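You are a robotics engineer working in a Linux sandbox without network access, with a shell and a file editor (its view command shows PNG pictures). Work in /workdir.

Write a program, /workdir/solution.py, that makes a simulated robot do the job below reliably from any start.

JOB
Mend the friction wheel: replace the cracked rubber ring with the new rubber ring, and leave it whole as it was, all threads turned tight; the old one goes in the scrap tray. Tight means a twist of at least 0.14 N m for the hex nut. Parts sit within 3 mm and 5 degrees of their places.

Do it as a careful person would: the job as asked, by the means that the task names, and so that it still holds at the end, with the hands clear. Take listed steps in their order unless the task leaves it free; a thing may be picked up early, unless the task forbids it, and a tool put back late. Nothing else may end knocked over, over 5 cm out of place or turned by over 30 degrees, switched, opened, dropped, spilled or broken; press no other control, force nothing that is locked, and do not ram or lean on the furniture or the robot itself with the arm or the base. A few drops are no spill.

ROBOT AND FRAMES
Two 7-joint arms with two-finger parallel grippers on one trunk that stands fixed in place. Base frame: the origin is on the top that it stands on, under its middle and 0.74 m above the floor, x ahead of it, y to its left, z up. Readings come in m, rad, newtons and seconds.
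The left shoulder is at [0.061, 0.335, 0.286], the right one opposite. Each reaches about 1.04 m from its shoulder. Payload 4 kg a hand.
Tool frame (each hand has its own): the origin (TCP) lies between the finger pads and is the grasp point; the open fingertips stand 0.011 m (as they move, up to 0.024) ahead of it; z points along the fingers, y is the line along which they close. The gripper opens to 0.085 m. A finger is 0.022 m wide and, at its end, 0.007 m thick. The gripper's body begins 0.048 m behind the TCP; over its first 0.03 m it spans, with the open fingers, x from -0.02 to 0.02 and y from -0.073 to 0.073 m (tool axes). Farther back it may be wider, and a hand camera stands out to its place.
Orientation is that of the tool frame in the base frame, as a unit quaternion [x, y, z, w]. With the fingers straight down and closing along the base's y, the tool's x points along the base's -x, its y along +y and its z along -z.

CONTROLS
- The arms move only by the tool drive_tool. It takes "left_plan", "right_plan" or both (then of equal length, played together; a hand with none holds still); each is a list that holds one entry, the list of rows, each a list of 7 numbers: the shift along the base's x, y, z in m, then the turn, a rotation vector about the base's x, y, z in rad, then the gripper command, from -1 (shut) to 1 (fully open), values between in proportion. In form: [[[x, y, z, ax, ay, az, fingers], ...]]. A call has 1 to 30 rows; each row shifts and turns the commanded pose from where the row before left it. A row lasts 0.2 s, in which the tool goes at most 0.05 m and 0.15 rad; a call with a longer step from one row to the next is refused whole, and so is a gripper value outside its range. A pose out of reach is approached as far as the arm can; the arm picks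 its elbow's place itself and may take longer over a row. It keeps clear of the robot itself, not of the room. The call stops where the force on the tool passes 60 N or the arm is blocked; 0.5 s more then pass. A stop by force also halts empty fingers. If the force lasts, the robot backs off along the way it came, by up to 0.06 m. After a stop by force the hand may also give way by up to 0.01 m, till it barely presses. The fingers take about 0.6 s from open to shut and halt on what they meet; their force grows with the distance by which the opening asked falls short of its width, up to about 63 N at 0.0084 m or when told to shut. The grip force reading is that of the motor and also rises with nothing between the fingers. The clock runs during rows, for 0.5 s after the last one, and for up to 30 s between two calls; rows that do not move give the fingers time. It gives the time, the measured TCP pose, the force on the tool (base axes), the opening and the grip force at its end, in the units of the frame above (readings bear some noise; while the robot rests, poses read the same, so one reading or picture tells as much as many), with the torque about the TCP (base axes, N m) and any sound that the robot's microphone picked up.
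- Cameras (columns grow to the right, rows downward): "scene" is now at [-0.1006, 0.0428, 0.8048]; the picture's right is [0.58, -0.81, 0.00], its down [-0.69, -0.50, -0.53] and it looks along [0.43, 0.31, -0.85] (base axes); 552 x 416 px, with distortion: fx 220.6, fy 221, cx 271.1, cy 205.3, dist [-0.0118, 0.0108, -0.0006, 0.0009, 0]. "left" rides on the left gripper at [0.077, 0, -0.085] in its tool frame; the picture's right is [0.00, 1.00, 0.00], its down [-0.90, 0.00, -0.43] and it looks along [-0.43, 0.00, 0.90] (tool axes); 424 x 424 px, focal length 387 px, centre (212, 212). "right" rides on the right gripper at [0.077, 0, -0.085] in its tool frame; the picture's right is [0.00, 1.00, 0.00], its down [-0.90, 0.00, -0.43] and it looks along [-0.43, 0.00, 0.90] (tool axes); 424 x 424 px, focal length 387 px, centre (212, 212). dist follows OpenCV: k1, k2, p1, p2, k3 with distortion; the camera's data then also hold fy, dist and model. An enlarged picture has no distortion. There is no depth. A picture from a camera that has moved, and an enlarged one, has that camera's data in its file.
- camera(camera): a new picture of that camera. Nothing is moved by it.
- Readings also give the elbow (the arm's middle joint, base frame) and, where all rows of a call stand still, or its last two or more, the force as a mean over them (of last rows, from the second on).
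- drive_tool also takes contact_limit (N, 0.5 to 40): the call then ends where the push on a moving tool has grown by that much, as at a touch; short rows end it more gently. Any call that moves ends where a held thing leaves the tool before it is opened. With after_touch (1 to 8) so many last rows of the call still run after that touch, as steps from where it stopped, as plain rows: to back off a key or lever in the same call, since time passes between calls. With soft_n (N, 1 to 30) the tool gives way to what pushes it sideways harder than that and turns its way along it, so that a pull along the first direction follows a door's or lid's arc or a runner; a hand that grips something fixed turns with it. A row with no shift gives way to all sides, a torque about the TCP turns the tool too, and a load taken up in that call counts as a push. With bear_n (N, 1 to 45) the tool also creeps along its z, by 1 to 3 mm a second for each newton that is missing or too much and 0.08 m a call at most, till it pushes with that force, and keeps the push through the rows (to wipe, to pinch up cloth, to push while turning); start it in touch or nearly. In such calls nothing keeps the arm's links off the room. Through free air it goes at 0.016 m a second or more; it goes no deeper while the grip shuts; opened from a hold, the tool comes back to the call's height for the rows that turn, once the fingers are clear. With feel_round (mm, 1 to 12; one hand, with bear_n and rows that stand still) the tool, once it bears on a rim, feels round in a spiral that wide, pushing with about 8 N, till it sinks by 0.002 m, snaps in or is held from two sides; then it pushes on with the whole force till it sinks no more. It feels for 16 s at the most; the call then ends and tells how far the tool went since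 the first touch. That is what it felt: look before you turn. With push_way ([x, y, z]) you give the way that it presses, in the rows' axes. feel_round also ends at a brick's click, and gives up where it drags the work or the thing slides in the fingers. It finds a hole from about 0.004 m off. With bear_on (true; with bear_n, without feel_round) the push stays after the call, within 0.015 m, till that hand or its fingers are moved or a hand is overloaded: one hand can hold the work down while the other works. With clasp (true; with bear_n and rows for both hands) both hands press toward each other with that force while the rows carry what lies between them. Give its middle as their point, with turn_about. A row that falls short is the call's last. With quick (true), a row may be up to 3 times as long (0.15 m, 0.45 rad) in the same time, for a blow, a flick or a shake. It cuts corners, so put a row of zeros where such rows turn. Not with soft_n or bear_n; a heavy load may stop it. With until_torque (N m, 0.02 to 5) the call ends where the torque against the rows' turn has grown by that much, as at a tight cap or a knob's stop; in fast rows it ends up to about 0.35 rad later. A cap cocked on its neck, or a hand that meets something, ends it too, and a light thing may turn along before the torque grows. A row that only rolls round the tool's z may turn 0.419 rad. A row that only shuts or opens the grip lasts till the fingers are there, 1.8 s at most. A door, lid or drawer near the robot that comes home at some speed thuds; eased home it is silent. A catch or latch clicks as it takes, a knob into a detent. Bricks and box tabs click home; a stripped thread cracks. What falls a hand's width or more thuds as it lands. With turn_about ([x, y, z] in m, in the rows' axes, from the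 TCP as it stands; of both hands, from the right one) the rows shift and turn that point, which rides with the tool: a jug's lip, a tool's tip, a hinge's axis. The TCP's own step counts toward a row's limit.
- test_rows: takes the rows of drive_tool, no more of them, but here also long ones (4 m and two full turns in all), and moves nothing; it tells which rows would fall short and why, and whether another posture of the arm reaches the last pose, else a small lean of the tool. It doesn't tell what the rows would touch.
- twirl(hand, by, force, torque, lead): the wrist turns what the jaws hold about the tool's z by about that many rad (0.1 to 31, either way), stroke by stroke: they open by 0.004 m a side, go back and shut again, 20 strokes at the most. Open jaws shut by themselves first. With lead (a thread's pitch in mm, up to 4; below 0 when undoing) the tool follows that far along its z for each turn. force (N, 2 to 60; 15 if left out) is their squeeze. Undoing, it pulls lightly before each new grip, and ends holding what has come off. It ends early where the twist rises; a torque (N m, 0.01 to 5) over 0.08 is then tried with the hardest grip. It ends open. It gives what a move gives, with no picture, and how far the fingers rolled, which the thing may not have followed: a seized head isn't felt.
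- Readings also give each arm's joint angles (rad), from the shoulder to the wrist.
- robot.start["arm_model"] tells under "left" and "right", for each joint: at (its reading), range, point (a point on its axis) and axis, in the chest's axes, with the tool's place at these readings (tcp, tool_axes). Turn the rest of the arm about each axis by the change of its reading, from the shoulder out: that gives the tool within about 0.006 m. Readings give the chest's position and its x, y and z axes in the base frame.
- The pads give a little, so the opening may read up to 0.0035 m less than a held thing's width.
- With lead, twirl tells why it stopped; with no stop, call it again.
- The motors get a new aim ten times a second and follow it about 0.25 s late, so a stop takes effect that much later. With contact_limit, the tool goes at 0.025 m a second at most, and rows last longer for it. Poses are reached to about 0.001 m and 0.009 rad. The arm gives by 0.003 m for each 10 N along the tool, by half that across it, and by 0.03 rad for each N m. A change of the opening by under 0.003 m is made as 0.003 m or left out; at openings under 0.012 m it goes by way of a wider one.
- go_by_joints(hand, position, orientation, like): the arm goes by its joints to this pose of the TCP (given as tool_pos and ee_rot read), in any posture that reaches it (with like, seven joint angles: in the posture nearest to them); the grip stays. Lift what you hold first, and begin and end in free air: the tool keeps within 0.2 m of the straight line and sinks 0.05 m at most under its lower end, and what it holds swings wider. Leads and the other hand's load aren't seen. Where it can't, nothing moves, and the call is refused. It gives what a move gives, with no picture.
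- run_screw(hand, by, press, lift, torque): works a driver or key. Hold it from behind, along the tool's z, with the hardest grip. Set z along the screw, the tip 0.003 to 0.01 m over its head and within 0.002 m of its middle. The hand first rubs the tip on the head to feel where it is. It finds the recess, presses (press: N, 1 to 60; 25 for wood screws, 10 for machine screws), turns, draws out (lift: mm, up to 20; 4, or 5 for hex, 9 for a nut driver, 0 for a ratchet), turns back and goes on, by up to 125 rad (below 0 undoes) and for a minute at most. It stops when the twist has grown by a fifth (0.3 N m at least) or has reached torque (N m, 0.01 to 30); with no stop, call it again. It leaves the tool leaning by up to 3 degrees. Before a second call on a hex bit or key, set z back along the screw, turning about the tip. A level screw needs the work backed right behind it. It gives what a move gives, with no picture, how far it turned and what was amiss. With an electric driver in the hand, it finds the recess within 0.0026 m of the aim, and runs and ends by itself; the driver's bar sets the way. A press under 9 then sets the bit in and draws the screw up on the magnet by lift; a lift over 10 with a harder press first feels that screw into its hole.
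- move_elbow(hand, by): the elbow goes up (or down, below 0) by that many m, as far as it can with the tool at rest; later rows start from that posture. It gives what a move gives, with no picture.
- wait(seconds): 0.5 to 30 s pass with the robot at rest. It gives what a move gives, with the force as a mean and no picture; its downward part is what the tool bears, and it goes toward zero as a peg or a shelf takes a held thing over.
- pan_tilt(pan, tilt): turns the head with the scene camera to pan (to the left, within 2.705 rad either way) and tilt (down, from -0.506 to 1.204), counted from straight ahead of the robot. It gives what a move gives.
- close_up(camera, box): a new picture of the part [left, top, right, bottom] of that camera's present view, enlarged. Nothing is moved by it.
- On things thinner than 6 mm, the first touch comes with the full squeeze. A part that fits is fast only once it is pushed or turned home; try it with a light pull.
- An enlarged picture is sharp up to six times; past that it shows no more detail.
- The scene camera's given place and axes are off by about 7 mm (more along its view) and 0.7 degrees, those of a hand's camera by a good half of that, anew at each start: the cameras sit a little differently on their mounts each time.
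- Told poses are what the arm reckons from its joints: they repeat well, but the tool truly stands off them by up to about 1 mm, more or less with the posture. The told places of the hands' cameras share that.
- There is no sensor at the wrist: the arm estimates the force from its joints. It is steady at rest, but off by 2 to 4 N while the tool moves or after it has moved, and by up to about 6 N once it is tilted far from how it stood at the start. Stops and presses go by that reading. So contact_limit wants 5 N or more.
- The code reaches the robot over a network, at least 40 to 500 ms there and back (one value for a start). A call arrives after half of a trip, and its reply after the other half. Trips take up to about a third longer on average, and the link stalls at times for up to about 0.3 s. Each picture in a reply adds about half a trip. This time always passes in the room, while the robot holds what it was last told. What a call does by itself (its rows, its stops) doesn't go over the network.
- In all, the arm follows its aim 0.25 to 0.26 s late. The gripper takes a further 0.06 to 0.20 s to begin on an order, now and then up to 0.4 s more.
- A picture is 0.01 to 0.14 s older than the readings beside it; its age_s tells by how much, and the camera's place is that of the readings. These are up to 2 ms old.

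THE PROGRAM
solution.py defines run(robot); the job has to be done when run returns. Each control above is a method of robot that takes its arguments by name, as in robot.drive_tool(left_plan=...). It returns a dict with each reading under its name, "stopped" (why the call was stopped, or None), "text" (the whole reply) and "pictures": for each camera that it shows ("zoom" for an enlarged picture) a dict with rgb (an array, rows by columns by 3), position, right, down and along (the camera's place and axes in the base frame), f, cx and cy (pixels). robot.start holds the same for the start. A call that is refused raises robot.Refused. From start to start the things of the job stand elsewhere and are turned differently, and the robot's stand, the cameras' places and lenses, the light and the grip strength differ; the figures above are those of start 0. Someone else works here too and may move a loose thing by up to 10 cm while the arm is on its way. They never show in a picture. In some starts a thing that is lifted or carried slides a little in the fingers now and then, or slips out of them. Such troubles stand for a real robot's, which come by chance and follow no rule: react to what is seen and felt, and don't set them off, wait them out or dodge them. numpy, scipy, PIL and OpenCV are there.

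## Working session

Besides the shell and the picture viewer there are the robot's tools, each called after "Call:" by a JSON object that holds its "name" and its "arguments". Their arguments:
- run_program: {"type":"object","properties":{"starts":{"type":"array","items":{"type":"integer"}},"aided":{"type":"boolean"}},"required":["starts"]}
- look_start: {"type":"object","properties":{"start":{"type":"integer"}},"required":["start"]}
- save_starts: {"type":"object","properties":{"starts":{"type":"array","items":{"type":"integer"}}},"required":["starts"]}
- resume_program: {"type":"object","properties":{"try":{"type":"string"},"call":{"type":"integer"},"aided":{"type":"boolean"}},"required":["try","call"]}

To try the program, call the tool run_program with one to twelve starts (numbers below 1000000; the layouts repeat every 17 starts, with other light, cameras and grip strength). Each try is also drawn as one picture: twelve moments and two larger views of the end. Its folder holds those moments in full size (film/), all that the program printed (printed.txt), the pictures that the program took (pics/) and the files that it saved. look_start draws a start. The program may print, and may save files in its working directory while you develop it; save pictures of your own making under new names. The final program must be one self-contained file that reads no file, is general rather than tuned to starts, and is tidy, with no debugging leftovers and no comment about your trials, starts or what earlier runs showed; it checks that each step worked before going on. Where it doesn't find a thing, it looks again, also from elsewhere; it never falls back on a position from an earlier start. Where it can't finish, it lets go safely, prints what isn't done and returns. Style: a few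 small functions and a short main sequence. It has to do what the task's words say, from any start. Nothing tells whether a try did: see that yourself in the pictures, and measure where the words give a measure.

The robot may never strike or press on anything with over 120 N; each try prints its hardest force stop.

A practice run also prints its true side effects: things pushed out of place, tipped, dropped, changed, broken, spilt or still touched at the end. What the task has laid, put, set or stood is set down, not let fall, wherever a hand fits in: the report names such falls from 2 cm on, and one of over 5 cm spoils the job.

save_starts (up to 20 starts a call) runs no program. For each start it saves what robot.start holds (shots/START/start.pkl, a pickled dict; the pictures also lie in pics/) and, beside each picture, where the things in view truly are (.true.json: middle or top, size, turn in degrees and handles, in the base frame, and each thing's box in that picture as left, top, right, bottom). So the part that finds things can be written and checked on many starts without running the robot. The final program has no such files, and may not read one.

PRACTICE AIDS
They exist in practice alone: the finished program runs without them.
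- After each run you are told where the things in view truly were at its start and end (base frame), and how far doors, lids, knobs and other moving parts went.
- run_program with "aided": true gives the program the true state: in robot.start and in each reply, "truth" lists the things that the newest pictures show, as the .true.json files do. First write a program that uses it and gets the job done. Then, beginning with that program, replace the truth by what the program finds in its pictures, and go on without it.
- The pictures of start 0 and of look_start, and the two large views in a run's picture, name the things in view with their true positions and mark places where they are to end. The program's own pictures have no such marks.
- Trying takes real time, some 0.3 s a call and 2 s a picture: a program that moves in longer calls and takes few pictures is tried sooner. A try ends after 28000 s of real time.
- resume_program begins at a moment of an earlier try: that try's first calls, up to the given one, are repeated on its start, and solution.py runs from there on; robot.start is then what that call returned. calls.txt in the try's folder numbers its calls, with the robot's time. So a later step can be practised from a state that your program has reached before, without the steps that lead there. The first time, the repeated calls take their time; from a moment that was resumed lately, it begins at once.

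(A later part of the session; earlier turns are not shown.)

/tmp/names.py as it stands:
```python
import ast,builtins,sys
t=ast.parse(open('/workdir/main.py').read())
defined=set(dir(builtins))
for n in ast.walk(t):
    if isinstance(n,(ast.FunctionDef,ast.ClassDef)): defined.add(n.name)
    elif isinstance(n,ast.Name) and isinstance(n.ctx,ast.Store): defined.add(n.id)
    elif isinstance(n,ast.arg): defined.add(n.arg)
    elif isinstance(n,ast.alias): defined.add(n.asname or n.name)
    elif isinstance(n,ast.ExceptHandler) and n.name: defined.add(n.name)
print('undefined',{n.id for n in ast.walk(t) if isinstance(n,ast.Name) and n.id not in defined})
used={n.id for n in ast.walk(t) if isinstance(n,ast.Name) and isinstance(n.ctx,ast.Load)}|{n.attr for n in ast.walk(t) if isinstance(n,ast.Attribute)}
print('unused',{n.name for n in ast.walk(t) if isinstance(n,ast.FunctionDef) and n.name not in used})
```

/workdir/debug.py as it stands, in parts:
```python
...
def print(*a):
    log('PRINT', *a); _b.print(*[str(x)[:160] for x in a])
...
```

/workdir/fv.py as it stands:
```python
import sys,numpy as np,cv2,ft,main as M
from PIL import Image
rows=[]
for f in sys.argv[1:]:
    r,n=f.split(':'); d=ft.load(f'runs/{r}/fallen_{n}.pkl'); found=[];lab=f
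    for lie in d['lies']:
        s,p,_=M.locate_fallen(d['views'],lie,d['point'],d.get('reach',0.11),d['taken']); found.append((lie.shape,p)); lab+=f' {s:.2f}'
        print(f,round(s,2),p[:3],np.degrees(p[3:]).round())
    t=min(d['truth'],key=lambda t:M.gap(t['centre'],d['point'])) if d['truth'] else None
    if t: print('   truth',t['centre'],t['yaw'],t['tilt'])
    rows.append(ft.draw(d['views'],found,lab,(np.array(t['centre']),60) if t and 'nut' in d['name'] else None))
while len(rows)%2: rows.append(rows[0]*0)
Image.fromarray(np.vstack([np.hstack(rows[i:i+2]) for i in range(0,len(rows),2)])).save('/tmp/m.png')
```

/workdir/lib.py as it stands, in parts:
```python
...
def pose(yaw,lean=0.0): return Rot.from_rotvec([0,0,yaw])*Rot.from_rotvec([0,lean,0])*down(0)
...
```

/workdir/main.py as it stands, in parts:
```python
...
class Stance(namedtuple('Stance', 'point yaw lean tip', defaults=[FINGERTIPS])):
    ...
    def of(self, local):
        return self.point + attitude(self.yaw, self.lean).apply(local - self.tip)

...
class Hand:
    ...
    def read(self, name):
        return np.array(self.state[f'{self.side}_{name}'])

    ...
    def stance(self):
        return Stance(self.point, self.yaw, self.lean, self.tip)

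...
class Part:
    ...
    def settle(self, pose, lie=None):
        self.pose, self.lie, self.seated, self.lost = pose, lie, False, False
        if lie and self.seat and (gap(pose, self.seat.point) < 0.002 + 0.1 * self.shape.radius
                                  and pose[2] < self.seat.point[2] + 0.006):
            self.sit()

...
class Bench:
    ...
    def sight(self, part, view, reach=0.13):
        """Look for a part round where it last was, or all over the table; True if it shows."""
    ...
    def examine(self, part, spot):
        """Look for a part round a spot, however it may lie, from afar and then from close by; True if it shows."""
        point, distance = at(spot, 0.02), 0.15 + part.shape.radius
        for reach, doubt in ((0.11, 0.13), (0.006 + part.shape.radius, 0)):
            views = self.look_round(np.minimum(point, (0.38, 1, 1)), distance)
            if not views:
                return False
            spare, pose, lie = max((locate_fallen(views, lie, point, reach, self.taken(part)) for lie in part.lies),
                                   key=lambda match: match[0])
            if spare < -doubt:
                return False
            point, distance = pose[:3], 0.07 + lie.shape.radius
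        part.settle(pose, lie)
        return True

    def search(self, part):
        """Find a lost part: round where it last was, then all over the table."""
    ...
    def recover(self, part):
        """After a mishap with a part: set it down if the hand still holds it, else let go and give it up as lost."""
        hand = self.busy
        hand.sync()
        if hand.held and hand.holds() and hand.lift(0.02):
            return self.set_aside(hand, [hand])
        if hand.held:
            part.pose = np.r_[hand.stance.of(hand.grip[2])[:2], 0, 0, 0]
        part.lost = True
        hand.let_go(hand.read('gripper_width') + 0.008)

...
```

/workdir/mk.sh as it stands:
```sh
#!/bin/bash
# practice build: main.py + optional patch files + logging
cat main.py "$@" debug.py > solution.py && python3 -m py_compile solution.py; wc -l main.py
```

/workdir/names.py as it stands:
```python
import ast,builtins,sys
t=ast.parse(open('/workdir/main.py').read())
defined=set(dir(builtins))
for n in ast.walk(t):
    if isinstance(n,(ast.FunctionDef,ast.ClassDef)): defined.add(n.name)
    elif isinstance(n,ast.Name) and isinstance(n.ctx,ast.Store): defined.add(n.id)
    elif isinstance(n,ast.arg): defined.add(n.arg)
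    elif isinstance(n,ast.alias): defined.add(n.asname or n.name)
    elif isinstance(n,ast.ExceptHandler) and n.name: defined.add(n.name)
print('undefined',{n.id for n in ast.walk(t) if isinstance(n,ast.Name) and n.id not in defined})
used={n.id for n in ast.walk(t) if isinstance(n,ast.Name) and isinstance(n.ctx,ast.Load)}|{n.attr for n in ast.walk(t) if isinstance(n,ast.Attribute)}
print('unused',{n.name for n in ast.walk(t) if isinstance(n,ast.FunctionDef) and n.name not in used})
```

Call:
{"name": "run_program", "arguments": {"starts": [300,301,302,303,304,305,306,307,308,309,310,312], "aided": false}}

```text
start 300: the program ran to its end; ended at 1886 s after 733 calls; force stops 0; side effects: none; picture: runs/040_start300/film.png
truly, at the start (base frame, m): new rubber ring middle [0.213, -0.559, 0.007], turned 103.0 degrees; side plate middle [0.2, -0.32, 0.056], turned 90.0 degrees; cracked rubber ring middle [0.2, -0.32, 0.04], turned 90.0 degrees; scrap top [0.306, -0.093, 0.004], turned 88.0 degrees; scrap tray middle [0.306, -0.093, 0.015], turned 88.0 degrees
truly, at the end (base frame, m): new rubber ring middle [0.201, -0.321, 0.04], turned 160.0 degrees; side plate middle [0.2, -0.319, 0.055], turned -31.0 degrees; hex nut middle [0.165, -0.32, 0.055], turned 83.0 degrees; cracked rubber ring middle [0.305, -0.09, 0.011], turned -173.0 degrees; scrap top [0.306, -0.093, 0.004], turned 88.0 degrees; leaflet middle [-0.123, -0.415, 0.133], turned 89.0 degrees
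Trying again: the grip on the first nut failed
No view from there: the left arm stopped: out of reach
The wheel is mended.

start 301: the program ran to its end; ended at 1457 s after 593 calls; force stops 0; side effects: none; picture: runs/040_start301/film.png
truly, at the start (base frame, m): new rubber ring middle [0.309, -0.401, 0.007], turned 178.0 degrees; side plate middle [0.2, -0.22, 0.056], turned 90.0 degrees; cracked rubber ring middle [0.2, -0.22, 0.04], turned 90.0 degrees; scrap top [0.288, 0.053, 0.004], turned 115.0 degrees; scrap tray middle [0.288, 0.053, 0.015], turned 115.0 degrees
truly, at the end (base frame, m): new rubber ring middle [0.201, -0.22, 0.04], turned 86.0 degrees; side plate middle [0.2, -0.22, 0.055], turned 90.0 degrees; hex nut middle [0.165, -0.22, 0.055], turned 84.0 degrees; hex nut middle [0.217, -0.19, 0.055], turned 85.0 degrees; cracked rubber ring middle [0.288, 0.053, 0.011], turned 34.0 degrees; scrap top [0.288, 0.053, 0.004], turned 115.0 degrees; scrap tray middle [0.288, 0.053, 0.015], turned 115.0 degrees
The wheel is mended.

start 302: the program ran to its end; ended at 1546 s after 560 calls; force stops 0; side effects: none; picture: runs/040_start302/film.png
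truly, at the start (base frame, m): new rubber ring middle [0.198, 0.299, 0.007], turned -74.0 degrees; side plate middle [0.15, 0.07, 0.056], turned -90.0 degrees; cracked rubber ring middle [0.15, 0.07, 0.04], turned -90.0 degrees; scrap top [0.038, -0.167, 0.004], turned -88.0 degrees; socket wrench middle [0.248, -0.062, 0.057], turned -94.0 degrees; leaflet middle [0.454, 0.241, 0.133], turned -99.0 degrees; wrench stand middle [0.248, -0.062, 0.019], turned -94.0 degrees
truly, at the end (base frame, m): new rubber ring middle [0.15, 0.07, 0.04], turned -15.0 degrees; side plate middle [0.15, 0.069, 0.055], turned -91.0 degrees; hex nut middle [0.185, 0.07, 0.055], turned -95.0 degrees; hex nut middle [0.132, 0.1, 0.055], turned -95.0 degrees; hex nut middle [0.133, 0.04, 0.055], turned -95.0 degrees; cracked rubber ring middle [0.038, -0.168, 0.011], turned -118.0 degrees; scrap top [0.038, -0.167, 0.004], turned -88.0 degrees; socket wrench middle [0.248, -0.062, 0.057], turned -93.0 degrees; wrench stand middle [0.248, -0.062, 0.019], turned -94.0 degrees; leaflet middle [0.454, 0.241, 0.133], turned -99.0 degrees; scrap tray middle [0.038, -0.167, 0.015], turned -88.0 degrees; chute slick can middle [0.579, -0.45, 0.514], turned -106.0 degrees
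The wheel is mended.

start 303: the program ran to its end; ended at 1508 s after 600 calls; force stops 0; side effects: none; picture: runs/040_start303/film.png
truly, at the start (base frame, m): new rubber ring middle [0.275, -0.407, 0.007], turned 164.0 degrees; side plate middle [0.2, -0.22, 0.056], turned 90.0 degrees; cracked rubber ring middle [0.2, -0.22, 0.04], turned 90.0 degrees; scrap top [0.286, 0.085, 0.004], turned 106.0 degrees; scrap tray middle [0.286, 0.085, 0.015], turned 106.0 degrees
truly, at the end (base frame, m): new rubber ring middle [0.201, -0.22, 0.04], turned 100.0 degrees; side plate middle [0.2, -0.221, 0.055], turned 90.0 degrees; hex nut middle [0.165, -0.22, 0.055], turned 82.0 degrees; hex nut middle [0.217, -0.19, 0.055], turned 81.0 degrees; cracked rubber ring middle [0.287, 0.084, 0.011], turned 26.0 degrees; scrap top [0.286, 0.085, 0.004], turned 106.0 degrees; scrap tray middle [0.286, 0.085, 0.015], turned 106.0 degrees
The wheel is mended.

start 304: the program ran to its end; ended at 1434 s after 579 calls; force stops 0; side effects: none; picture: runs/040_start304/film.png
truly, at the start (base frame, m): new rubber ring middle [0.316, -0.381, 0.007], turned -159.0 degrees; side plate middle [0.2, -0.27, 0.056], turned 90.0 degrees; cracked rubber ring middle [0.2, -0.27, 0.04], turned 90.0 degrees; scrap top [0.17, 0.054, 0.004], turned 93.0 degrees
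truly, at the end (base frame, m): new rubber ring middle [0.2, -0.27, 0.04], turned 145.0 degrees; side plate middle [0.2, -0.27, 0.055], turned 91.0 degrees; hex nut middle [0.165, -0.27, 0.055], turned 80.0 degrees; cracked rubber ring middle [0.171, 0.052, 0.011], turned 33.0 degrees; scrap top [0.17, 0.054, 0.004], turned 93.0 degrees; scrap tray middle [0.17, 0.054, 0.015], turned 93.0 degrees
The wheel is mended.

start 305: the program ran to its end; ended at 1446 s after 559 calls; force stops 0; side effects: none; picture: runs/040_start305/film.png
truly, at the start (base frame, m): new rubber ring middle [0.217, -0.371, 0.007], turned -150.0 degrees; side plate middle [0.2, -0.22, 0.056], turned 90.0 degrees; cracked rubber ring middle [0.2, -0.22, 0.04], turned 90.0 degrees; scrap top [0.31, 0.041, 0.004], turned 84.0 degrees; scrap tray middle [0.31, 0.041, 0.015], turned 84.0 degrees; socket wrench middle [0.133, 0.011, 0.057], turned 101.0 degrees
truly, at the end (base frame, m): new rubber ring middle [0.201, -0.22, 0.04], turned -145.0 degrees; side plate middle [0.2, -0.219, 0.055], turned 90.0 degrees; hex nut middle [0.165, -0.22, 0.055], turned 78.0 degrees; hex nut middle [0.217, -0.19, 0.055], turned 79.0 degrees; cracked rubber ring middle [0.308, 0.04, 0.011], turned -156.0 degrees; scrap top [0.31, 0.041, 0.004], turned 84.0 degrees; scrap tray middle [0.31, 0.041, 0.015], turned 84.0 degrees; socket wrench middle [0.132, 0.01, 0.057], turned 101.0 degrees; wrench stand middle [0.133, 0.011, 0.019], turned 101.0 degrees
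The wheel is mended.

start 306: the program ran to its end; ended at 1474 s after 585 calls; force stops 0; side effects: none; picture: runs/040_start306/film.png
truly, at the start (base frame, m): new rubber ring middle [0.259, 0.083, 0.007], turned 17.0 degrees; side plate middle [0.2, 0.28, 0.056], turned 90.0 degrees; cracked rubber ring middle [0.2, 0.28, 0.04], turned 90.0 degrees; scrap tray middle [0.24, 0.617, 0.015], turned 74.0 degrees
truly, at the end (base frame, m): new rubber ring middle [0.2, 0.28, 0.04], turned 36.0 degrees; side plate middle [0.201, 0.28, 0.055], turned 90.0 degrees; cracked rubber ring middle [0.239, 0.619, 0.011], turned -138.0 degrees; scrap top [0.24, 0.617, 0.004], turned 74.0 degrees; scrap tray middle [0.24, 0.617, 0.015], turned 74.0 degrees; wrench stand middle [0.073, 0.467, 0.019], turned 85.0 degrees
The wheel is mended.

start 307: the program ran to its end; ended at 1528 s after 587 calls; force stops 0; side effects: none; picture: runs/040_start307/film.png
truly, at the start (base frame, m): new rubber ring middle [0.243, -0.515, 0.007], turned 154.0 degrees; side plate middle [0.2, -0.27, 0.056], turned 90.0 degrees; cracked rubber ring middle [0.2, -0.27, 0.04], turned 90.0 degrees; scrap top [0.255, -0.07, 0.004], turned 65.0 degrees; scrap tray middle [0.255, -0.07, 0.015], turned 65.0 degrees
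truly, at the end (base frame, m): new rubber ring middle [0.201, -0.27, 0.04], turned -135.0 degrees; side plate middle [0.201, -0.27, 0.055], turned 89.0 degrees; hex nut middle [0.165, -0.27, 0.055], turned 68.0 degrees; cracked rubber ring middle [0.255, -0.069, 0.011], turned 94.0 degrees; scrap top [0.255, -0.07, 0.004], turned 65.0 degrees; leaflet middle [-0.1, -0.422, 0.133], turned 92.0 degrees
The wheel is mended.

start 308: the program ran to its end; ended at 1762 s after 614 calls; force stops 0; side effects: none; picture: runs/040_start308/film.png
truly, at the start (base frame, m): new rubber ring middle [0.248, -0.514, 0.007], turned 108.0 degrees; side plate middle [0.2, -0.32, 0.056], turned 90.0 degrees; cracked rubber ring middle [0.2, -0.32, 0.04], turned 90.0 degrees; scrap top [0.278, -0.074, 0.004], turned 113.0 degrees; scrap tray middle [0.278, -0.074, 0.015], turned 113.0 degrees
truly, at the end (base frame, m): new rubber ring middle [0.201, -0.32, 0.04], turned -155.0 degrees; side plate middle [0.201, -0.32, 0.055], turned 90.0 degrees; hex nut middle [0.165, -0.32, 0.055], turned 83.0 degrees; cracked rubber ring middle [0.279, -0.071, 0.011], turned 33.0 degrees; scrap top [0.278, -0.074, 0.004], turned 113.0 degrees
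Trying again: the grip on the side plate failed
The wheel is mended.

start 309: the program ran to its end; ended at 1678 s after 588 calls; force stops 0; side effects: none; picture: runs/040_start309/film.png
truly, at the start (base frame, m): new rubber ring middle [0.195, -0.504, 0.007], turned -45.0 degrees; side plate middle [0.2, -0.32, 0.056], turned 90.0 degrees; cracked rubber ring middle [0.2, -0.32, 0.04], turned 90.0 degrees; scrap top [0.282, -0.014, 0.004], turned 118.0 degrees; scrap tray middle [0.282, -0.014, 0.015], turned 118.0 degrees
truly, at the end (base frame, m): new rubber ring middle [0.201, -0.32, 0.04], turned -81.0 degrees; side plate middle [0.201, -0.32, 0.055], turned 91.0 degrees; hex nut middle [0.165, -0.32, 0.055], turned 84.0 degrees; hex nut middle [0.218, -0.29, 0.055], turned 85.0 degrees; cracked rubber ring middle [0.283, -0.013, 0.011], turned 38.0 degrees; scrap top [0.282, -0.014, 0.004], turned 118.0 degrees; leaflet middle [-0.111, -0.439, 0.133], turned 94.0 degrees; scrap tray middle [0.282, -0.014, 0.015], turned 118.0 degrees
The wheel is mended.

start 310: the program ran to its end; ended at 1473 s after 593 calls; force stops 0; side effects: none; picture: runs/040_start310/film.png
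truly, at the start (base frame, m): new rubber ring middle [0.19, -0.375, 0.007], turned -178.0 degrees; side plate middle [0.2, -0.22, 0.056], turned 90.0 degrees; cracked rubber ring middle [0.2, -0.22, 0.04], turned 90.0 degrees; scrap top [0.302, -0.017, 0.004], turned 93.0 degrees; scrap tray middle [0.302, -0.017, 0.015], turned 93.0 degrees
truly, at the end (base frame, m): new rubber ring middle [0.2, -0.22, 0.04], turned 158.0 degrees; side plate middle [0.2, -0.22, 0.055], turned 90.0 degrees; hex nut middle [0.165, -0.22, 0.055], turned 81.0 degrees; cracked rubber ring middle [0.304, -0.018, 0.011], turned -166.0 degrees; scrap top [0.302, -0.017, 0.004], turned 93.0 degrees; scrap tray middle [0.302, -0.017, 0.015], turned 93.0 degrees
The wheel is mended.

start 312: the program ran to its end; ended at 1509 s after 571 calls; force stops 0; side effects: none; picture: runs/040_start312/film.png
truly, at the start (base frame, m): new rubber ring middle [0.315, 0.055, 0.007], turned 58.0 degrees; side plate middle [0.15, 0.13, 0.056], turned 90.0 degrees; cracked rubber ring middle [0.15, 0.13, 0.04], turned 90.0 degrees; scrap top [0.234, 0.346, 0.004], turned 86.0 degrees; scrap tray middle [0.234, 0.346, 0.015], turned 86.0 degrees
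truly, at the end (base frame, m): new rubber ring middle [0.151, 0.13, 0.04], turned 85.0 degrees; side plate middle [0.15, 0.13, 0.055], turned 90.0 degrees; cracked rubber ring middle [0.235, 0.346, 0.011], turned 56.0 degrees; scrap top [0.234, 0.346, 0.004], turned 86.0 degrees; scrap tray middle [0.234, 0.346, 0.015], turned 86.0 degrees
The wheel is mended.
```

```bash
cd /workdir && ls runs/040_start300/film | head -20; python3 -c "
from PIL import Image
print(Image.open('runs/040_start300/film.png').size)"; cat last.sh; cat mont.py
```

```text
00_0s.png
01_52s.png
02_99s.png
03_151s.png
04_278s.png
05_440s.png
06_674s.png
07_885s.png
08_1095s.png
09_1304s.png
10_1608s.png
11_1886s.png
(1280, 1000)
#!/bin/bash
d=$(ls -d runs/* | sort | tail -1); echo $d; cut -c1-${1:-300} $d/log.txt
python3 mont.py pics/m.png 4 ${2:-0.8} $(ls $d/pics/*.png | grep -v /000_ | tail -${3:-12}) 2>/dev/null
import sys
from PIL import Image, ImageDraw
def mont(files,out,cols=3,scale=1.0):
    ims=[Image.open(f).convert('RGB') for f in files]
    ims=[i.resize((int(i.width*scale),int(i.height*scale)),Image.LANCZOS) for i in ims]
    w=max(i.width for i in ims);h=max(i.height for i in ims)
    W=Image.new('RGB',(w*cols,h*((len(ims)+cols-1)//cols)))
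    for k,im in enumerate(ims):
        ImageDraw.Draw(im).text((3,3),'/'.join(files[k].split('/')[-3:]),fill=(255,0,255))
        W.paste(im,((k%cols)*w,(k//cols)*h))
    W.save(out)
if __name__=='__main__':
    mont(sys.argv[4:],sys.argv[1],int(sys.argv[2]),float(sys.argv[3]))
```

View /workdir/runs/040_start300/film.png

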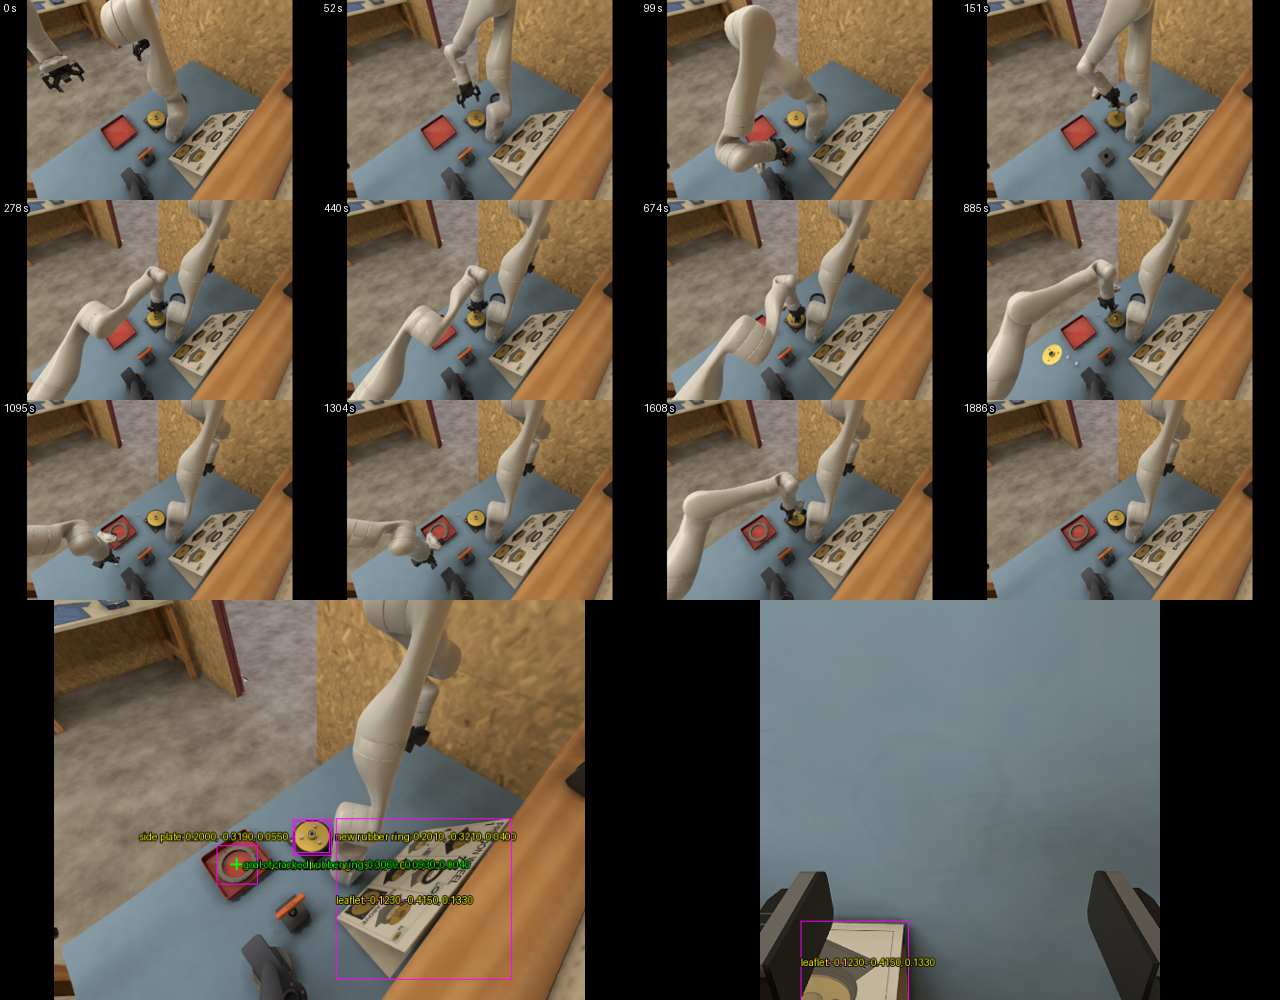

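```bash
cd /workdir && grep -B16 -A30 "PRINT Trying" runs/040_start300/log.txt | grep -v "test:" | cut -c1-200
```

```text
   #440 drive l t=1085 tip [ 0.2011 -0.3211  0.0906] y-60 l-0 w0.0328 g57 F [-2  0 -3] q [ 1.2  1.1 -0.6 -0.5]  
   #441 drive l t=1088 tip [ 0.2009 -0.3205  0.0469] y-60 l0 w0.0328 g57 F [-1 -3  0] q [ 1.2  1.1 -0.5 -0.5] contact_limit=7 stopped in row 13 (left hand): the force on the tool changed by as muc
<< put  left  -> -0.0001
>> attach side plate left -0.0001 t=1088
<< attach side plate left -0.0001 -> True
   #442 drive l t=1091 tip [ 0.2003 -0.3207  0.1018] y-60 l0 w0.0451 g0 F [-2  1 -1] q [ 1.2  1.1 -0.5 -0.5]  
<< release  left -> None
<< bring  side plate    -> None
>> bring  first nut    t=1091
<< choose_grip  left first nut  -> (0.5236 0 [0.1604 0.0204 0.    ] y-61 l0)
>> take  left first nut 0.5236 0 [0.1604 0.0204 0.    ] y-61 l0 t=1091
   #445 drive l t=1095 tip [0.1608 0.0206 0.09  ] y-60 l-0 w0.0244 g0 F [-1  0  1] q [ 0.8  0.4 -0.6 -0.6]  
   #446 camera left
<< sight  first nut  -> True [ 0.1601  0.0202  0.     -1.5735  0.    ]
   #447 drive l t=1100 tip [0.1599 0.0204 0.    ] y-60 l0 w0.0244 g0 F [-3  0  1] q [ 1.   0.6 -0.4 -0.9] contact_limit=7 
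   #448 drive l t=1101 tip [0.1599 0.0204 0.    ] y-60 l0 w0.0088 g0 F [-3  0  1] q [ 1.   0.6 -0.4 -0.9]  
PRINT Trying again: the grip on the first nut failed
>> recover  first nut t=1101
   #449 drive l t=1103 tip [0.1604 0.0198 0.0523] y-60 l0 w0.0167 g0 F [-1  1  0] q [ 0.8  0.5 -0.6 -0.7]  
<< recover  first nut -> None
>> search  first nut t=1103
   #451 drive l t=1106 tip [0.1592 0.0205 0.1532] y-112 l-0 w0.0167 g0 F [-2 -1  1] q [ 0.4  0.4 -1.   0.2]  
   #452 camera left
   #454 drive l t=1110 tip [0.1606 0.0212 0.1536] y-33 l0 w0.0167 g0 F [-3  2  1] q [ 0.7  0.3 -0.7 -0.9]  
   #455 camera left
FALLEN 3 first nut lie0 far 0.38 [0.0718 0.0248 0.0085] [-30.   0.] 11s []
FALLEN 4 first nut lie1 far 0.43 [ 0.221  -0.0249 -0.0011] [-94.   0.] 17s []
   #457 drive l t=1140 tip [0.2796 0.02   0.1538] y-95 l-0 w0.0167 g0 F [-1  1  0] q [ 0.3  0.5 -0.9  0.3]  
   #458 camera left
   #460 drive l t=1144 tip [0.2801 0.0197 0.1527] y-15 l0 w0.0167 g0 F [-3  1  1] q [ 0.6  0.4 -0.5 -0.9]  
   #461 camera left
FALLEN 5 first nut lie0 far 0.34 [ 0.2864 -0.0423  0.0684] [-15.   0.] 10s []
FALLEN 6 first nut lie1 far 0.44 [ 0.2596 -0.059   0.0126] [-33.   0.] 17s []
   #463 drive l t=1173 tip [0.2181 0.0901 0.1498] y-93 l15 w0.0167 g0 F [0 0 0] q [ 0.5  0.5 -0.9  0. ]  
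   #464 camera left
   #466 drive l t=1176 tip [0.2536 0.1166 0.1485] y-13 l15 w0.0167 g0 F [-3 -1  2] q [ 0.3  0.4 -0.6 -0.6]  
   #467 camera left
FALLEN 7 first nut lie0 far 0.20 [0.1559 0.0468 0.0618] [-4.  0.] 10s []
FALLEN 8 first nut lie1 far 0.31 [0.1326 0.0425 0.0452] [-75.   0.] 19s []
   #469 drive l t=1208 tip [0.0832 0.0946 0.1485] y-120 l15 w0.0167 g0 F [-2 -1  1] q [ 0.8  0.4 -1.  -0. ]  
   #470 camera left
   #472 drive l t=1211 tip [0.1267 0.1011 0.1481] y-39 l15 w0.0167 g0 F [-4  1  2] q [ 0.6  0.3 -0.7 -0.6]  
   #473 camera left
FALLEN 9 first nut lie0 far 0.36 [0.0851 0.0282 0.0252] [35.  0.] 11s []
FALLEN 10 first nut lie1 far 0.42 [0.087  0.028  0.0302] [-34.   0.] 17s []
   #475 drive l t=1241 tip [0.0432 0.023  0.1538] y-131 l1 w0.0167 g0 F [-1  0  0] q [ 0.8  0.4 -1.1  0.1]  
PRINT No view from there: the left arm stopped: out of reach
```

```bash
cd /workdir && grep -B14 -A30 "PRINT Trying" runs/040_start308/log.txt | grep -v "test:" | cut -c1-200
```

```text
<< choose_grip  left new ring  ([ 0.2003 -0.3203  0.033 ]  0 (0 0)) -> (-1.5708 0 [ 0.2003 -0.3203  0.033 ] y-75 l0)
   #356 drive l t=1021 tip [ 0.2532 -0.3067  0.0904] y-75 l0 w0.0408 g0 F [0 0 1] q [ 1.1  1.1 -0.7 -0.2]  
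   #357 drive l t=1025 tip [ 0.2006 -0.3197  0.0326] y-75 l0 w0.0405 g0 F [0 0 1] q [ 1.1  1.2 -0.7 -0.3] contact_limit=7 
   #358 drive l t=1027 tip [ 0.2005 -0.3198  0.033 ] y-75 l0 w0.0163 g47 F [0 1 1] q [ 1.1  1.2 -0.7 -0.3]  
   #359 drive l t=1030 tip [ 0.2531 -0.3059  0.0885] y-75 l0 w0.0405 g0 F [0 0 1] q [ 1.1  1.1 -0.7 -0.2]  
<< bring  new ring    -> None
>> bring  side plate    t=1030
<< choose_grip  left side plate  -> (1.0472 0 [0.3216 0.1188 0.    ] y-91 l0)
>> take  left side plate 1.0472 0 [0.3216 0.1188 0.    ] y-91 l0 t=1030
   #362 drive l t=1036 tip [0.3217 0.119  0.0912] y-91 l-0 w0.0456 g0 F [0 0 0] q [-0.   0.6 -1.   0.2]  
   #363 camera left
<< sight  side plate  -> True [ 0.3215  0.1188  0.     -2.6303  0.    ]
   #364 drive l t=1042 tip [ 0.3209  0.1181 -0.0006] y-90 l-0 w0.0456 g0 F [0 0 0] q [ 0.2  0.7 -0.7 -0. ] contact_limit=7 
   #365 drive l t=1044 tip [ 0.321   0.1181 -0.0004] y-90 l-0 w0.0204 g0 F [0 0 0] q [ 0.2  0.7 -0.7 -0. ]  
PRINT Trying again: the grip on the side plate failed
>> recover  side plate t=1044
   #366 drive l t=1046 tip [0.3213 0.1182 0.0547] y-90 l0 w0.0286 g0 F [-1  0  1] q [ 0.1  0.6 -0.9  0.1]  
<< recover  side plate -> None
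>> search  side plate t=1046
   #368 drive l t=1049 tip [0.3135 0.0731 0.1958] y-100 l15 w0.0286 g0 F [0 0 1] q [ 0.3  0.5 -1.   0.3]  
   #369 camera left
   #371 drive l t=1054 tip [0.3216 0.1183 0.2007] y0 l0 w0.0286 g0 F [0 0 1] q [ 0.1  0.2 -0.7 -0.9]  
   #372 camera left
FALLEN 1 side plate lie0 far 0.69 [ 0.3225  0.1545 -0.0004] [ 4. -0.] 5s []
   #374 drive l t=1063 tip [0.3224 0.1548 0.1005] y-74 l0 w0.0286 g0 F [0 0 1] q [-0.1  0.5 -0.9  0.1]  
   #375 camera left
   #377 drive l t=1067 tip [0.3226 0.1546 0.1018] y5 l-0 w0.0286 g0 F [0 1 1] q [ 0.2  0.4 -0.5 -1. ]  
   #378 camera left
FALLEN 2 side plate lie0 close 0.77 [ 0.3225  0.1542 -0.0004] [-139.    0.] 2s []
<< search  side plate -> None
<< spots side plate ['left', 'left'] 6 [0.34 0.12 0.  ]
<< choose_grip  left side plate  -> (2.0944 0 [ 0.3225  0.1542 -0.0004] y-79 l0)
>> take  left side plate 2.0944 0 [ 0.3225  0.1542 -0.0004] y-79 l0 t=1067
   #381 drive l t=1075 tip [0.3229 0.154  0.0445] y-79 l0 w0.0456 g0 F [0 1 1] q [ 0.   0.6 -0.7  0. ]  
   #382 drive l t=1078 tip [ 0.3221  0.155  -0.0047] y-79 l0 w0.0456 g0 F [0 2 2] q [ 0.2  0.7 -0.6 -0.1] contact_limit=7 stopped in row 13 (left hand): the force on the tool changed by as muc
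   #383 drive l t=1080 tip [ 0.3223  0.1551 -0.0029] y-79 l0 w0.0320 g57 F [0 2 0] q [ 0.2  0.7 -0.6 -0.1]  
   #384 drive l t=1082 tip [0.3222 0.1545 0.0272] y-79 l0 w0.0320 g57 F [ 0  0 -3] q [ 0.1  0.6 -0.7 -0. ] contact_limit=20 
<< take  left side plate 2.0944 0 [ 0.3225  0.1542 -0.0004] y-79 l0 -> True
   #385 drive l t=1085 tip [0.3223 0.1549 0.0473] y-79 l0 w0.0320 g57 F [ 0  1 -3] q [ 0.   0.6 -0.8  0. ] contact_limit=20 
>> set_aside  left  t=1085
<< spots side plate ['left', 'left'] 6 [0.34 0.12 0.  ]
   #387 drive l t=1087 tip [0.2992 0.1411 0.0272] y-60 l-0 w0.0320 g56 F [ 0  0 -1] q [ 0.2  0.6 -0.6 -0.3]  
   #388 drive l t=1090 tip [ 0.3008  0.1395 -0.0004] y-60 l0 w0.0320 g57 F [ 0  0 -2] q [ 0.3  0.6 -0.4 -0.4] contact_limit=7 stopped in row 11 (left hand): the force on the tool changed by as muc
<< put  left  -> -0.0004
   #389 drive l t=1093 tip [0.2999 0.1401 0.0525] y-60 l-0 w0.0456 g0 F [ 0  0 -1] q [ 0.2  0.5 -0.6 -0.3]  
```

```bash
cd /workdir && grep -A75 "PRINT No view" runs/040_start300/log.txt | grep -v "test:" | cut -c1-170 | grep -v "drive\|camera"; python3 fv.py 040_start300:3 040_start300:9
```

```text
PRINT No view from there: the left arm stopped: out of reach
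>> park  left t=1241
<< park  left -> None
FALLEN 11 first nut lie0 far 0.79 [0.0697 0.0269 0.0007] [-29.   0.] 10s []
FALLEN 12 first nut lie1 far 0.64 [0.0685 0.0262 0.0044] [29.  0.] 16s []
FALLEN 13 first nut lie0 close 0.74 [0.0698 0.0269 0.0007] [29.  0.] 0s []
FALLEN 14 first nut lie1 close 0.63 [0.0702 0.0256 0.0041] [-72.   0.] 0s []
<< search  first nut -> None
<< spots first nut ['left', 'left'] 6 [ 0.28 -0.24  0.  ]
<< choose_grip  left first nut  -> (0.5236 0 [0.0698 0.0269 0.0007] y-1 l0)
>> take  left first nut 0.5236 0 [0.0698 0.0269 0.0007] y-1 l0 t=1287
<< take  left first nut 0.5236 0 [0.0698 0.0269 0.0007] y-1 l0 -> True
>> set_aside  left  t=1300
<< spots first nut ['left', 'left'] 6 [ 0.28 -0.24  0.  ]
<< put  left  -> -0.0006
<< release  left -> None
<< sight  first nut  -> True [ 0.1611  0.0206  0.     -2.0991  0.    ]
<< set_aside  left  -> None
<< choose_grip  left first nut  -> (0.5236 0 [0.1611 0.0206 0.    ] y-90 l0)
>> take  left first nut 0.5236 0 [0.1611 0.0206 0.    ] y-90 l0 t=1311
<< sight  first nut  -> True [ 0.1609  0.0205  0.     -2.105   0.    ]
<< take  left first nut 0.5236 0 [0.1611 0.0206 0.    ] y-90 l0 -> True
<< put  left  -> -0.0005
>> attach first nut left -0.0005 t=1328
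040_start300:3 -0.26 [0.0718 0.0248 0.0085] [-30.   0.]
040_start300:3 -0.21 [ 0.221  -0.0249 -0.0011] [-94.   0.]
040_start300:9 -0.28 [0.0851 0.0282 0.0252] [35.  0.]
040_start300:9 -0.22 [0.087  0.028  0.0302] [-34.   0.]
```

```bash
cd /workdir && ls runs/040_start300/pics | grep left.png | awk -F_ '$1>=444 && $1<=490' | tr '\n' ' '; python3 mont.py /tmp/m.png 4 0.75 runs/040_start300/pics/{446,452,455,470,473}_left.png 2>&1 | tail -1
```

```text
459_left.png 462_left.png 466_left.png 469_left.png 472_left.png 484_left.png 488_left.png FileNotFoundError: [Errno 2] No such file or directory: 'runs/040_start300/pics/446_left.png'
```

```bash
cd /workdir && ls runs/040_start300/pics | grep png | tr '\n' ' ' | cut -c1-1500; echo; grep -n camera runs/040_start300/calls.txt | sed -n 20,45p | cut -c1-100
```

```text
000_left.png 000_right.png 000_scene.png 009_scene.png 013_left.png 016_left.png 020_left.png 023_left.png 028_right.png 032_right.png 035_right.png 038_right.png 044_right.png 070_right.png 205_left.png 287_left.png 366_left.png 378_left.png 383_right.png 396_left.png 401_right.png 405_right.png 439_left.png 459_left.png 462_left.png 466_left.png 469_left.png 472_left.png 484_left.png 488_left.png 500_left.png 506_left.png 509_left.png 512_left.png 515_left.png 519_left.png 522_left.png 525_left.png 528_left.png 535_left.png 544_left.png 558_left.png 570_left.png 583_left.png 587_left.png 602_left.png 617_left.png 

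388:388 978.3 s camera
407:407 1032.3 s camera
410:410 1035.0 s camera
413:413 1038.4 s camera
416:416 1047.3 s camera
419:419 1050.7 s camera
431:431 1070.1 s camera
435:435 1073.9 s camera
446:446 1094.8 s camera
452:452 1106.0 s camera
455:455 1110.2 s camera
458:458 1139.7 s camera
461:461 1143.9 s camera
464:464 1172.7 s camera
467:467 1176.1 s camera
470:470 1207.6 s camera
473:473 1211.0 s camera
479:479 1251.2 s camera
488:488 1254.5 s camera
502:502 1283.6 s camera
514:514 1287.0 s camera
526:526 1310.7 s camera
530:530 1312.6 s camera
545:545 1341.8 s camera
560:560 1368.2 s camera
```

```bash
cd /workdir && python3 mont.py /tmp/m.png 4 0.75 runs/040_start300/pics/{500,506,509,525,528,535,544,558}_left.png
```

```text
(no output)
```

View /tmp/m.png

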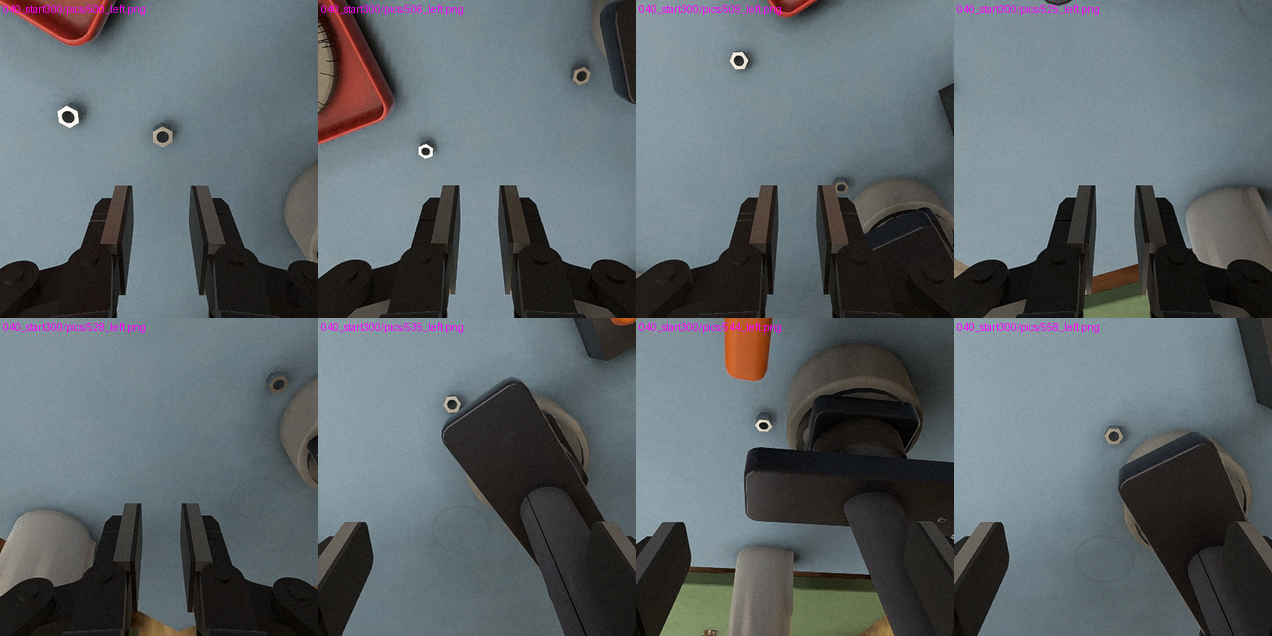

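```bash
cd /workdir && grep -n "plate\|FALLEN" runs/040_start300/log.txt | grep -v "test:" | cut -c1-170 | head -40; for s in 300 301 302 303 304 305 306 307 308 309 310 312; do echo $s $(grep -c FALLEN runs/040_start$s/log.txt) $(grep -c ">> search" runs/040_start$s/log.txt) $(grep ">> search" runs/040_start$s/log.txt | awk '{print $3,$4}' | tr '\n' ','); done
```

```text
391:>> bring  side plate    t=831
392:<< spots side plate ['left'] 6 [0.3 0.1 0. ]
393:<< choose_grip  left side plate  -> (1.0472 0 [ 0.2004 -0.3205  0.047 ] y-0 l0)
394:>> take  left side plate 1.0472 0 [ 0.2004 -0.3205  0.047 ] y-0 l0 t=831
399:<< take  left side plate 1.0472 0 [ 0.2004 -0.3205  0.047 ] y-0 l0 -> True
401:<< spots side plate ['left'] 6 [0.3 0.1 0. ]
408:<< sight  side plate  -> True [ 0.3021  0.0982  0.     -2.0874  0.    ]
410:<< bring  side plate    -> None
488:>> bring  side plate    t=974
489:<< choose_grip  left side plate  -> (1.0472 0 [0.3021 0.0982 0.    ] y-60 l0)
490:>> take  left side plate 1.0472 0 [0.3021 0.0982 0.    ] y-60 l0 t=974
493:<< sight  side plate  -> True [ 0.3015  0.0979  0.     -2.0872  0.    ]
497:<< take  left side plate 1.0472 0 [0.3021 0.0982 0.    ] y-60 l0 -> True
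504:>> attach side plate left 0.0032 t=998
506:<< attach side plate left 0.0032 -> False
509:<< spots side plate ['left'] 6 [0.28 0.12 0.  ]
519:<< sight  side plate  -> True [ 0.3006  0.1214  0.     -1.9861  0.    ]
521:>> search  side plate t=1032
526:FALLEN 1 side plate lie0 far 0.81 [0.3011 0.1211 0.0007] [-77.   0.] 6s []
531:FALLEN 2 side plate lie0 close 0.80 [ 0.3008  0.1213 -0.0001] [-59.   0.] 2s []
532:<< search  side plate -> None
533:<< spots side plate ['left', 'left'] 6 [0.28 0.12 0.  ]
534:<< choose_grip  left side plate  -> (5.2360 0 [ 0.3008  0.1213 -0.0001] y-59 l0)
535:>> take  left side plate 5.2360 0 [ 0.3008  0.1213 -0.0001] y-59 l0 t=1051
540:<< take  left side plate 5.2360 0 [ 0.3008  0.1213 -0.0001] y-59 l0 -> True
543:<< spots side plate ['left', 'left'] 6 [0.28 0.12 0.  ]
550:<< sight  side plate  -> True [ 0.3022  0.1201  0.     -6.1886  0.    ]
552:<< choose_grip  left side plate  -> (0.0000 0 [0.3022 0.1201 0.    ] y5 l0)
553:>> take  left side plate 0.0000 0 [0.3022 0.1201 0.    ] y5 l0 t=1070
556:<< sight  side plate  -> True [ 0.3023  0.1201  0.     -6.1961  0.    ]
560:<< take  left side plate 0.0000 0 [0.3022 0.1201 0.    ] y5 l0 -> True
564:>> attach side plate left -0.0001 t=1088
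565:<< attach side plate left -0.0001 -> True
568:<< bring  side plate    -> None
586:FALLEN 3 first nut lie0 far 0.38 [0.0718 0.0248 0.0085] [-30.   0.] 11s []
587:FALLEN 4 first nut lie1 far 0.43 [ 0.221  -0.0249 -0.0011] [-94.   0.] 17s []
592:FALLEN 5 first nut lie0 far 0.34 [ 0.2864 -0.0423  0.0684] [-15.   0.] 10s []
593:FALLEN 6 first nut lie1 far 0.44 [ 0.2596 -0.059   0.0126] [-33.   0.] 17s []
598:FALLEN 7 first nut lie0 far 0.20 [0.1559 0.0468 0.0618] [-4.  0.] 10s []
599:FALLEN 8 first nut lie1 far 0.31 [0.1326 0.0425 0.0452] [-75.   0.] 19s []
300 14 3 scrap tray,side plate,first nut,
301 0 1 scrap tray,
302 0 1 scrap tray,
303 0 1 scrap tray,
304 0 1 scrap tray,
305 0 1 scrap tray,
306 0 2 wheel t=17,scrap tray,
307 0 1 scrap tray,
308 2 2 scrap tray,side plate,
309 0 1 scrap tray,
310 0 1 scrap tray,
312 0 2 wheel t=17,scrap tray,
```

```bash
cd /workdir && sed -n 488,522p runs/040_start300/log.txt | cut -c1-220; for s in 300 301 302 303 304 305 306 307 308 309 310 312; do echo $s $(grep "<< attach" runs/040_start$s/log.txt | awk '{print $(NF-2), $NF}' | tr '\n' ' '); done
```

```text
>> bring  side plate    t=974
<< choose_grip  left side plate  -> (1.0472 0 [0.3021 0.0982 0.    ] y-60 l0)
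>> take  left side plate 1.0472 0 [0.3021 0.0982 0.    ] y-60 l0 t=974
   #387 drive l t=978 tip [0.3021 0.0979 0.091 ] y-60 l0 w0.0449 g0 F [-2  0  0] q [ 0.2  0.5 -0.7 -0.2]  
   #388 camera left
<< sight  side plate  -> True [ 0.3015  0.0979  0.     -2.0872  0.    ]
   #389 drive l t=984 tip [0.3022 0.0981 0.    ] y-60 l-0 w0.0449 g0 F [-1  0  2] q [ 0.4  0.7 -0.5 -0.5] contact_limit=7 
   #390 drive l t=985 tip [0.3021 0.0978 0.0001] y-60 l-0 w0.0328 g56 F [-2 -3  1] q [ 0.4  0.7 -0.5 -0.4]  
   #391 drive l t=987 tip [0.3016 0.0981 0.0298] y-60 l-0 w0.0328 g57 F [ 0  0 -3] q [ 0.3  0.6 -0.6 -0.4] contact_limit=20 
<< take  left side plate 1.0472 0 [0.3021 0.0982 0.    ] y-60 l0 -> True
   #393 drive l t=992 tip [ 0.2008 -0.3221  0.0918] y-0 l-0 w0.0328 g56 F [-2 -1 -1] q [ 1.2  1.1 -0.3 -1.5]  
   #394 drive l t=995 tip [ 0.2007 -0.3204  0.0502] y0 l0 w0.0328 g57 F [-1  1  0] q [ 1.2  1.1 -0.3 -1.5] contact_limit=7 stopped in row 13 (left hand): the force on the tool changed by as muc
   #395 drive l t=996 tip [ 0.2008 -0.3206  0.0537] y0 l0 w0.0328 g56 F [ 0  0 -1] q [ 1.2  1.1 -0.3 -1.5]  
   #396 drive l t=997 tip [ 0.2008 -0.3204  0.0502] y0 l0 w0.0328 g57 F [-1  1 -1] q [ 1.2  1.1 -0.3 -1.5] contact_limit=7 stopped in row 5 (left hand): the force on the tool changed by as much
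   #397 drive l t=998 tip [ 0.2007 -0.3206  0.0527] y0 l0 w0.0328 g57 F [-2  1 -1] q [ 1.2  1.1 -0.3 -1.5]  
<< put  left  -> 0.0032
>> attach side plate left 0.0032 t=998
   #398 drive l t=1016 tip [ 0.2014 -0.3197  0.0493] y-1 l-0 w0.0328 g57 F [-2 -4  6] q [ 1.3  1.1 -0.3 -1.5] feel_round=4 bear_n=8 
<< attach side plate left 0.0032 -> False
   #399 drive l t=1017 tip [ 0.2008 -0.3178  0.0634] y-1 l-0 w0.0328 g57 F [0 1 0] q [ 1.3  1.1 -0.3 -1.5] contact_limit=20 
>> set_aside  left  t=1017
<< spots side plate ['left'] 6 [0.28 0.12 0.  ]
   #401 drive l t=1022 tip [0.2993 0.1201 0.0908] y-60 l0 w0.0328 g57 F [-1 -1 -2] q [ 0.2  0.4 -0.7 -0.1]  
   #402 drive l t=1027 tip [0.3007 0.1202 0.0033] y-60 l0 w0.0328 g57 F [-2 -1 -2] q [ 0.4  0.6 -0.4 -0.3] contact_limit=7 stopped in row 22 (left hand): the force on the tool changed by as muc
   #403 drive l t=1028 tip [0.3009 0.1192 0.0068] y-60 l-0 w0.0328 g57 F [-3  0 -1] q [ 0.4  0.6 -0.4 -0.3]  
   #404 drive l t=1029 tip [0.3006 0.1204 0.0035] y-60 l-0 w0.0328 g57 F [-1  0 -3] q [ 0.4  0.6 -0.4 -0.3] contact_limit=7 stopped in row 4 (left hand): the force on the tool changed by as much
   #405 drive l t=1030 tip [0.2999 0.1207 0.0062] y-60 l-0 w0.0328 g57 F [-1 -1 -3] q [ 0.4  0.6 -0.4 -0.3]  
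<< put  left  -> 0.0035
   #406 drive l t=1032 tip [0.2999 0.1205 0.0614] y-60 l0 w0.0451 g0 F [-1 -1  2] q [ 0.3  0.5 -0.6 -0.2]  
<< release  left -> None
   #407 camera left
<< sight  side plate  -> True [ 0.3006  0.1214  0.     -1.9861  0.    ]
<< set_aside  left  -> None
>> search  side plate t=1032
   #409 drive l t=1035 tip [0.3001 0.1216 0.2012] y-82 l0 w0.0451 g0 F [-2  0  1] q [-0.1  0.2 -0.9  0.5]  
300 0.0032 False -0.0001 True -0.0005 True -0.0001 True 0.0018 True
301 0.0000 True -0.0002 True -0.0002 True -0.0007 True
302 0.0000 True -0.0004 True -0.0005 True -0.0004 True
303 0.0001 True -0.0018 True -0.0001 True -0.0001 True
304 -0.0002 True -0.0001 True -0.0002 True -0.0003 True
305 -0.0001 True -0.0002 True 0.0001 True -0.0002 True
306 -0.0001 True -0.0002 True -0.0001 True -0.0003 True
307 0.0002 True -0.0005 True -0.0001 True -0.0001 True
308 0.0003 True 0.0011 True -0.0002 True -0.0006 True
309 0.0002 True -0.0002 True -0.0009 True 0.0001 True
310 -0.0002 True 0.0000 True 0.0003 True -0.0003 True
312 0.0003 True -0.0002 True -0.0000 True 0.0001 True
```

```bash
cd /workdir && python3 - <<'EOF'
s=open('main.py').read()
def rep(a,b):
    global s
    assert s.count(a)==1,(s.count(a),a)
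    s=s.replace(a,b)
rep('''        part.settle(pose, lie)
        return True

    def search''','''        flat_plate = part is self.plate and abs(pose[2]) + abs(pose[4]) * part.shape.radius < 0.004
        if not (flat_plate and self.sight(part, views[0], 0.25)):
            part.settle(pose, lie)
        return True

    def search''')
rep('''np.r_[hand.stance.of(hand.grip[2])[:2], 0, 0, 0]''','''np.r_[hand.stance.of(hand.grip[2])[:2], 0, hand.yaw - hand.grip[0], 0]''')
open('main.py','w').write(s)
EOF
python3 names.py; ./mk.sh
```

```text
undefined set()
unused {'__init__', 'run'}
1160 main.py
```

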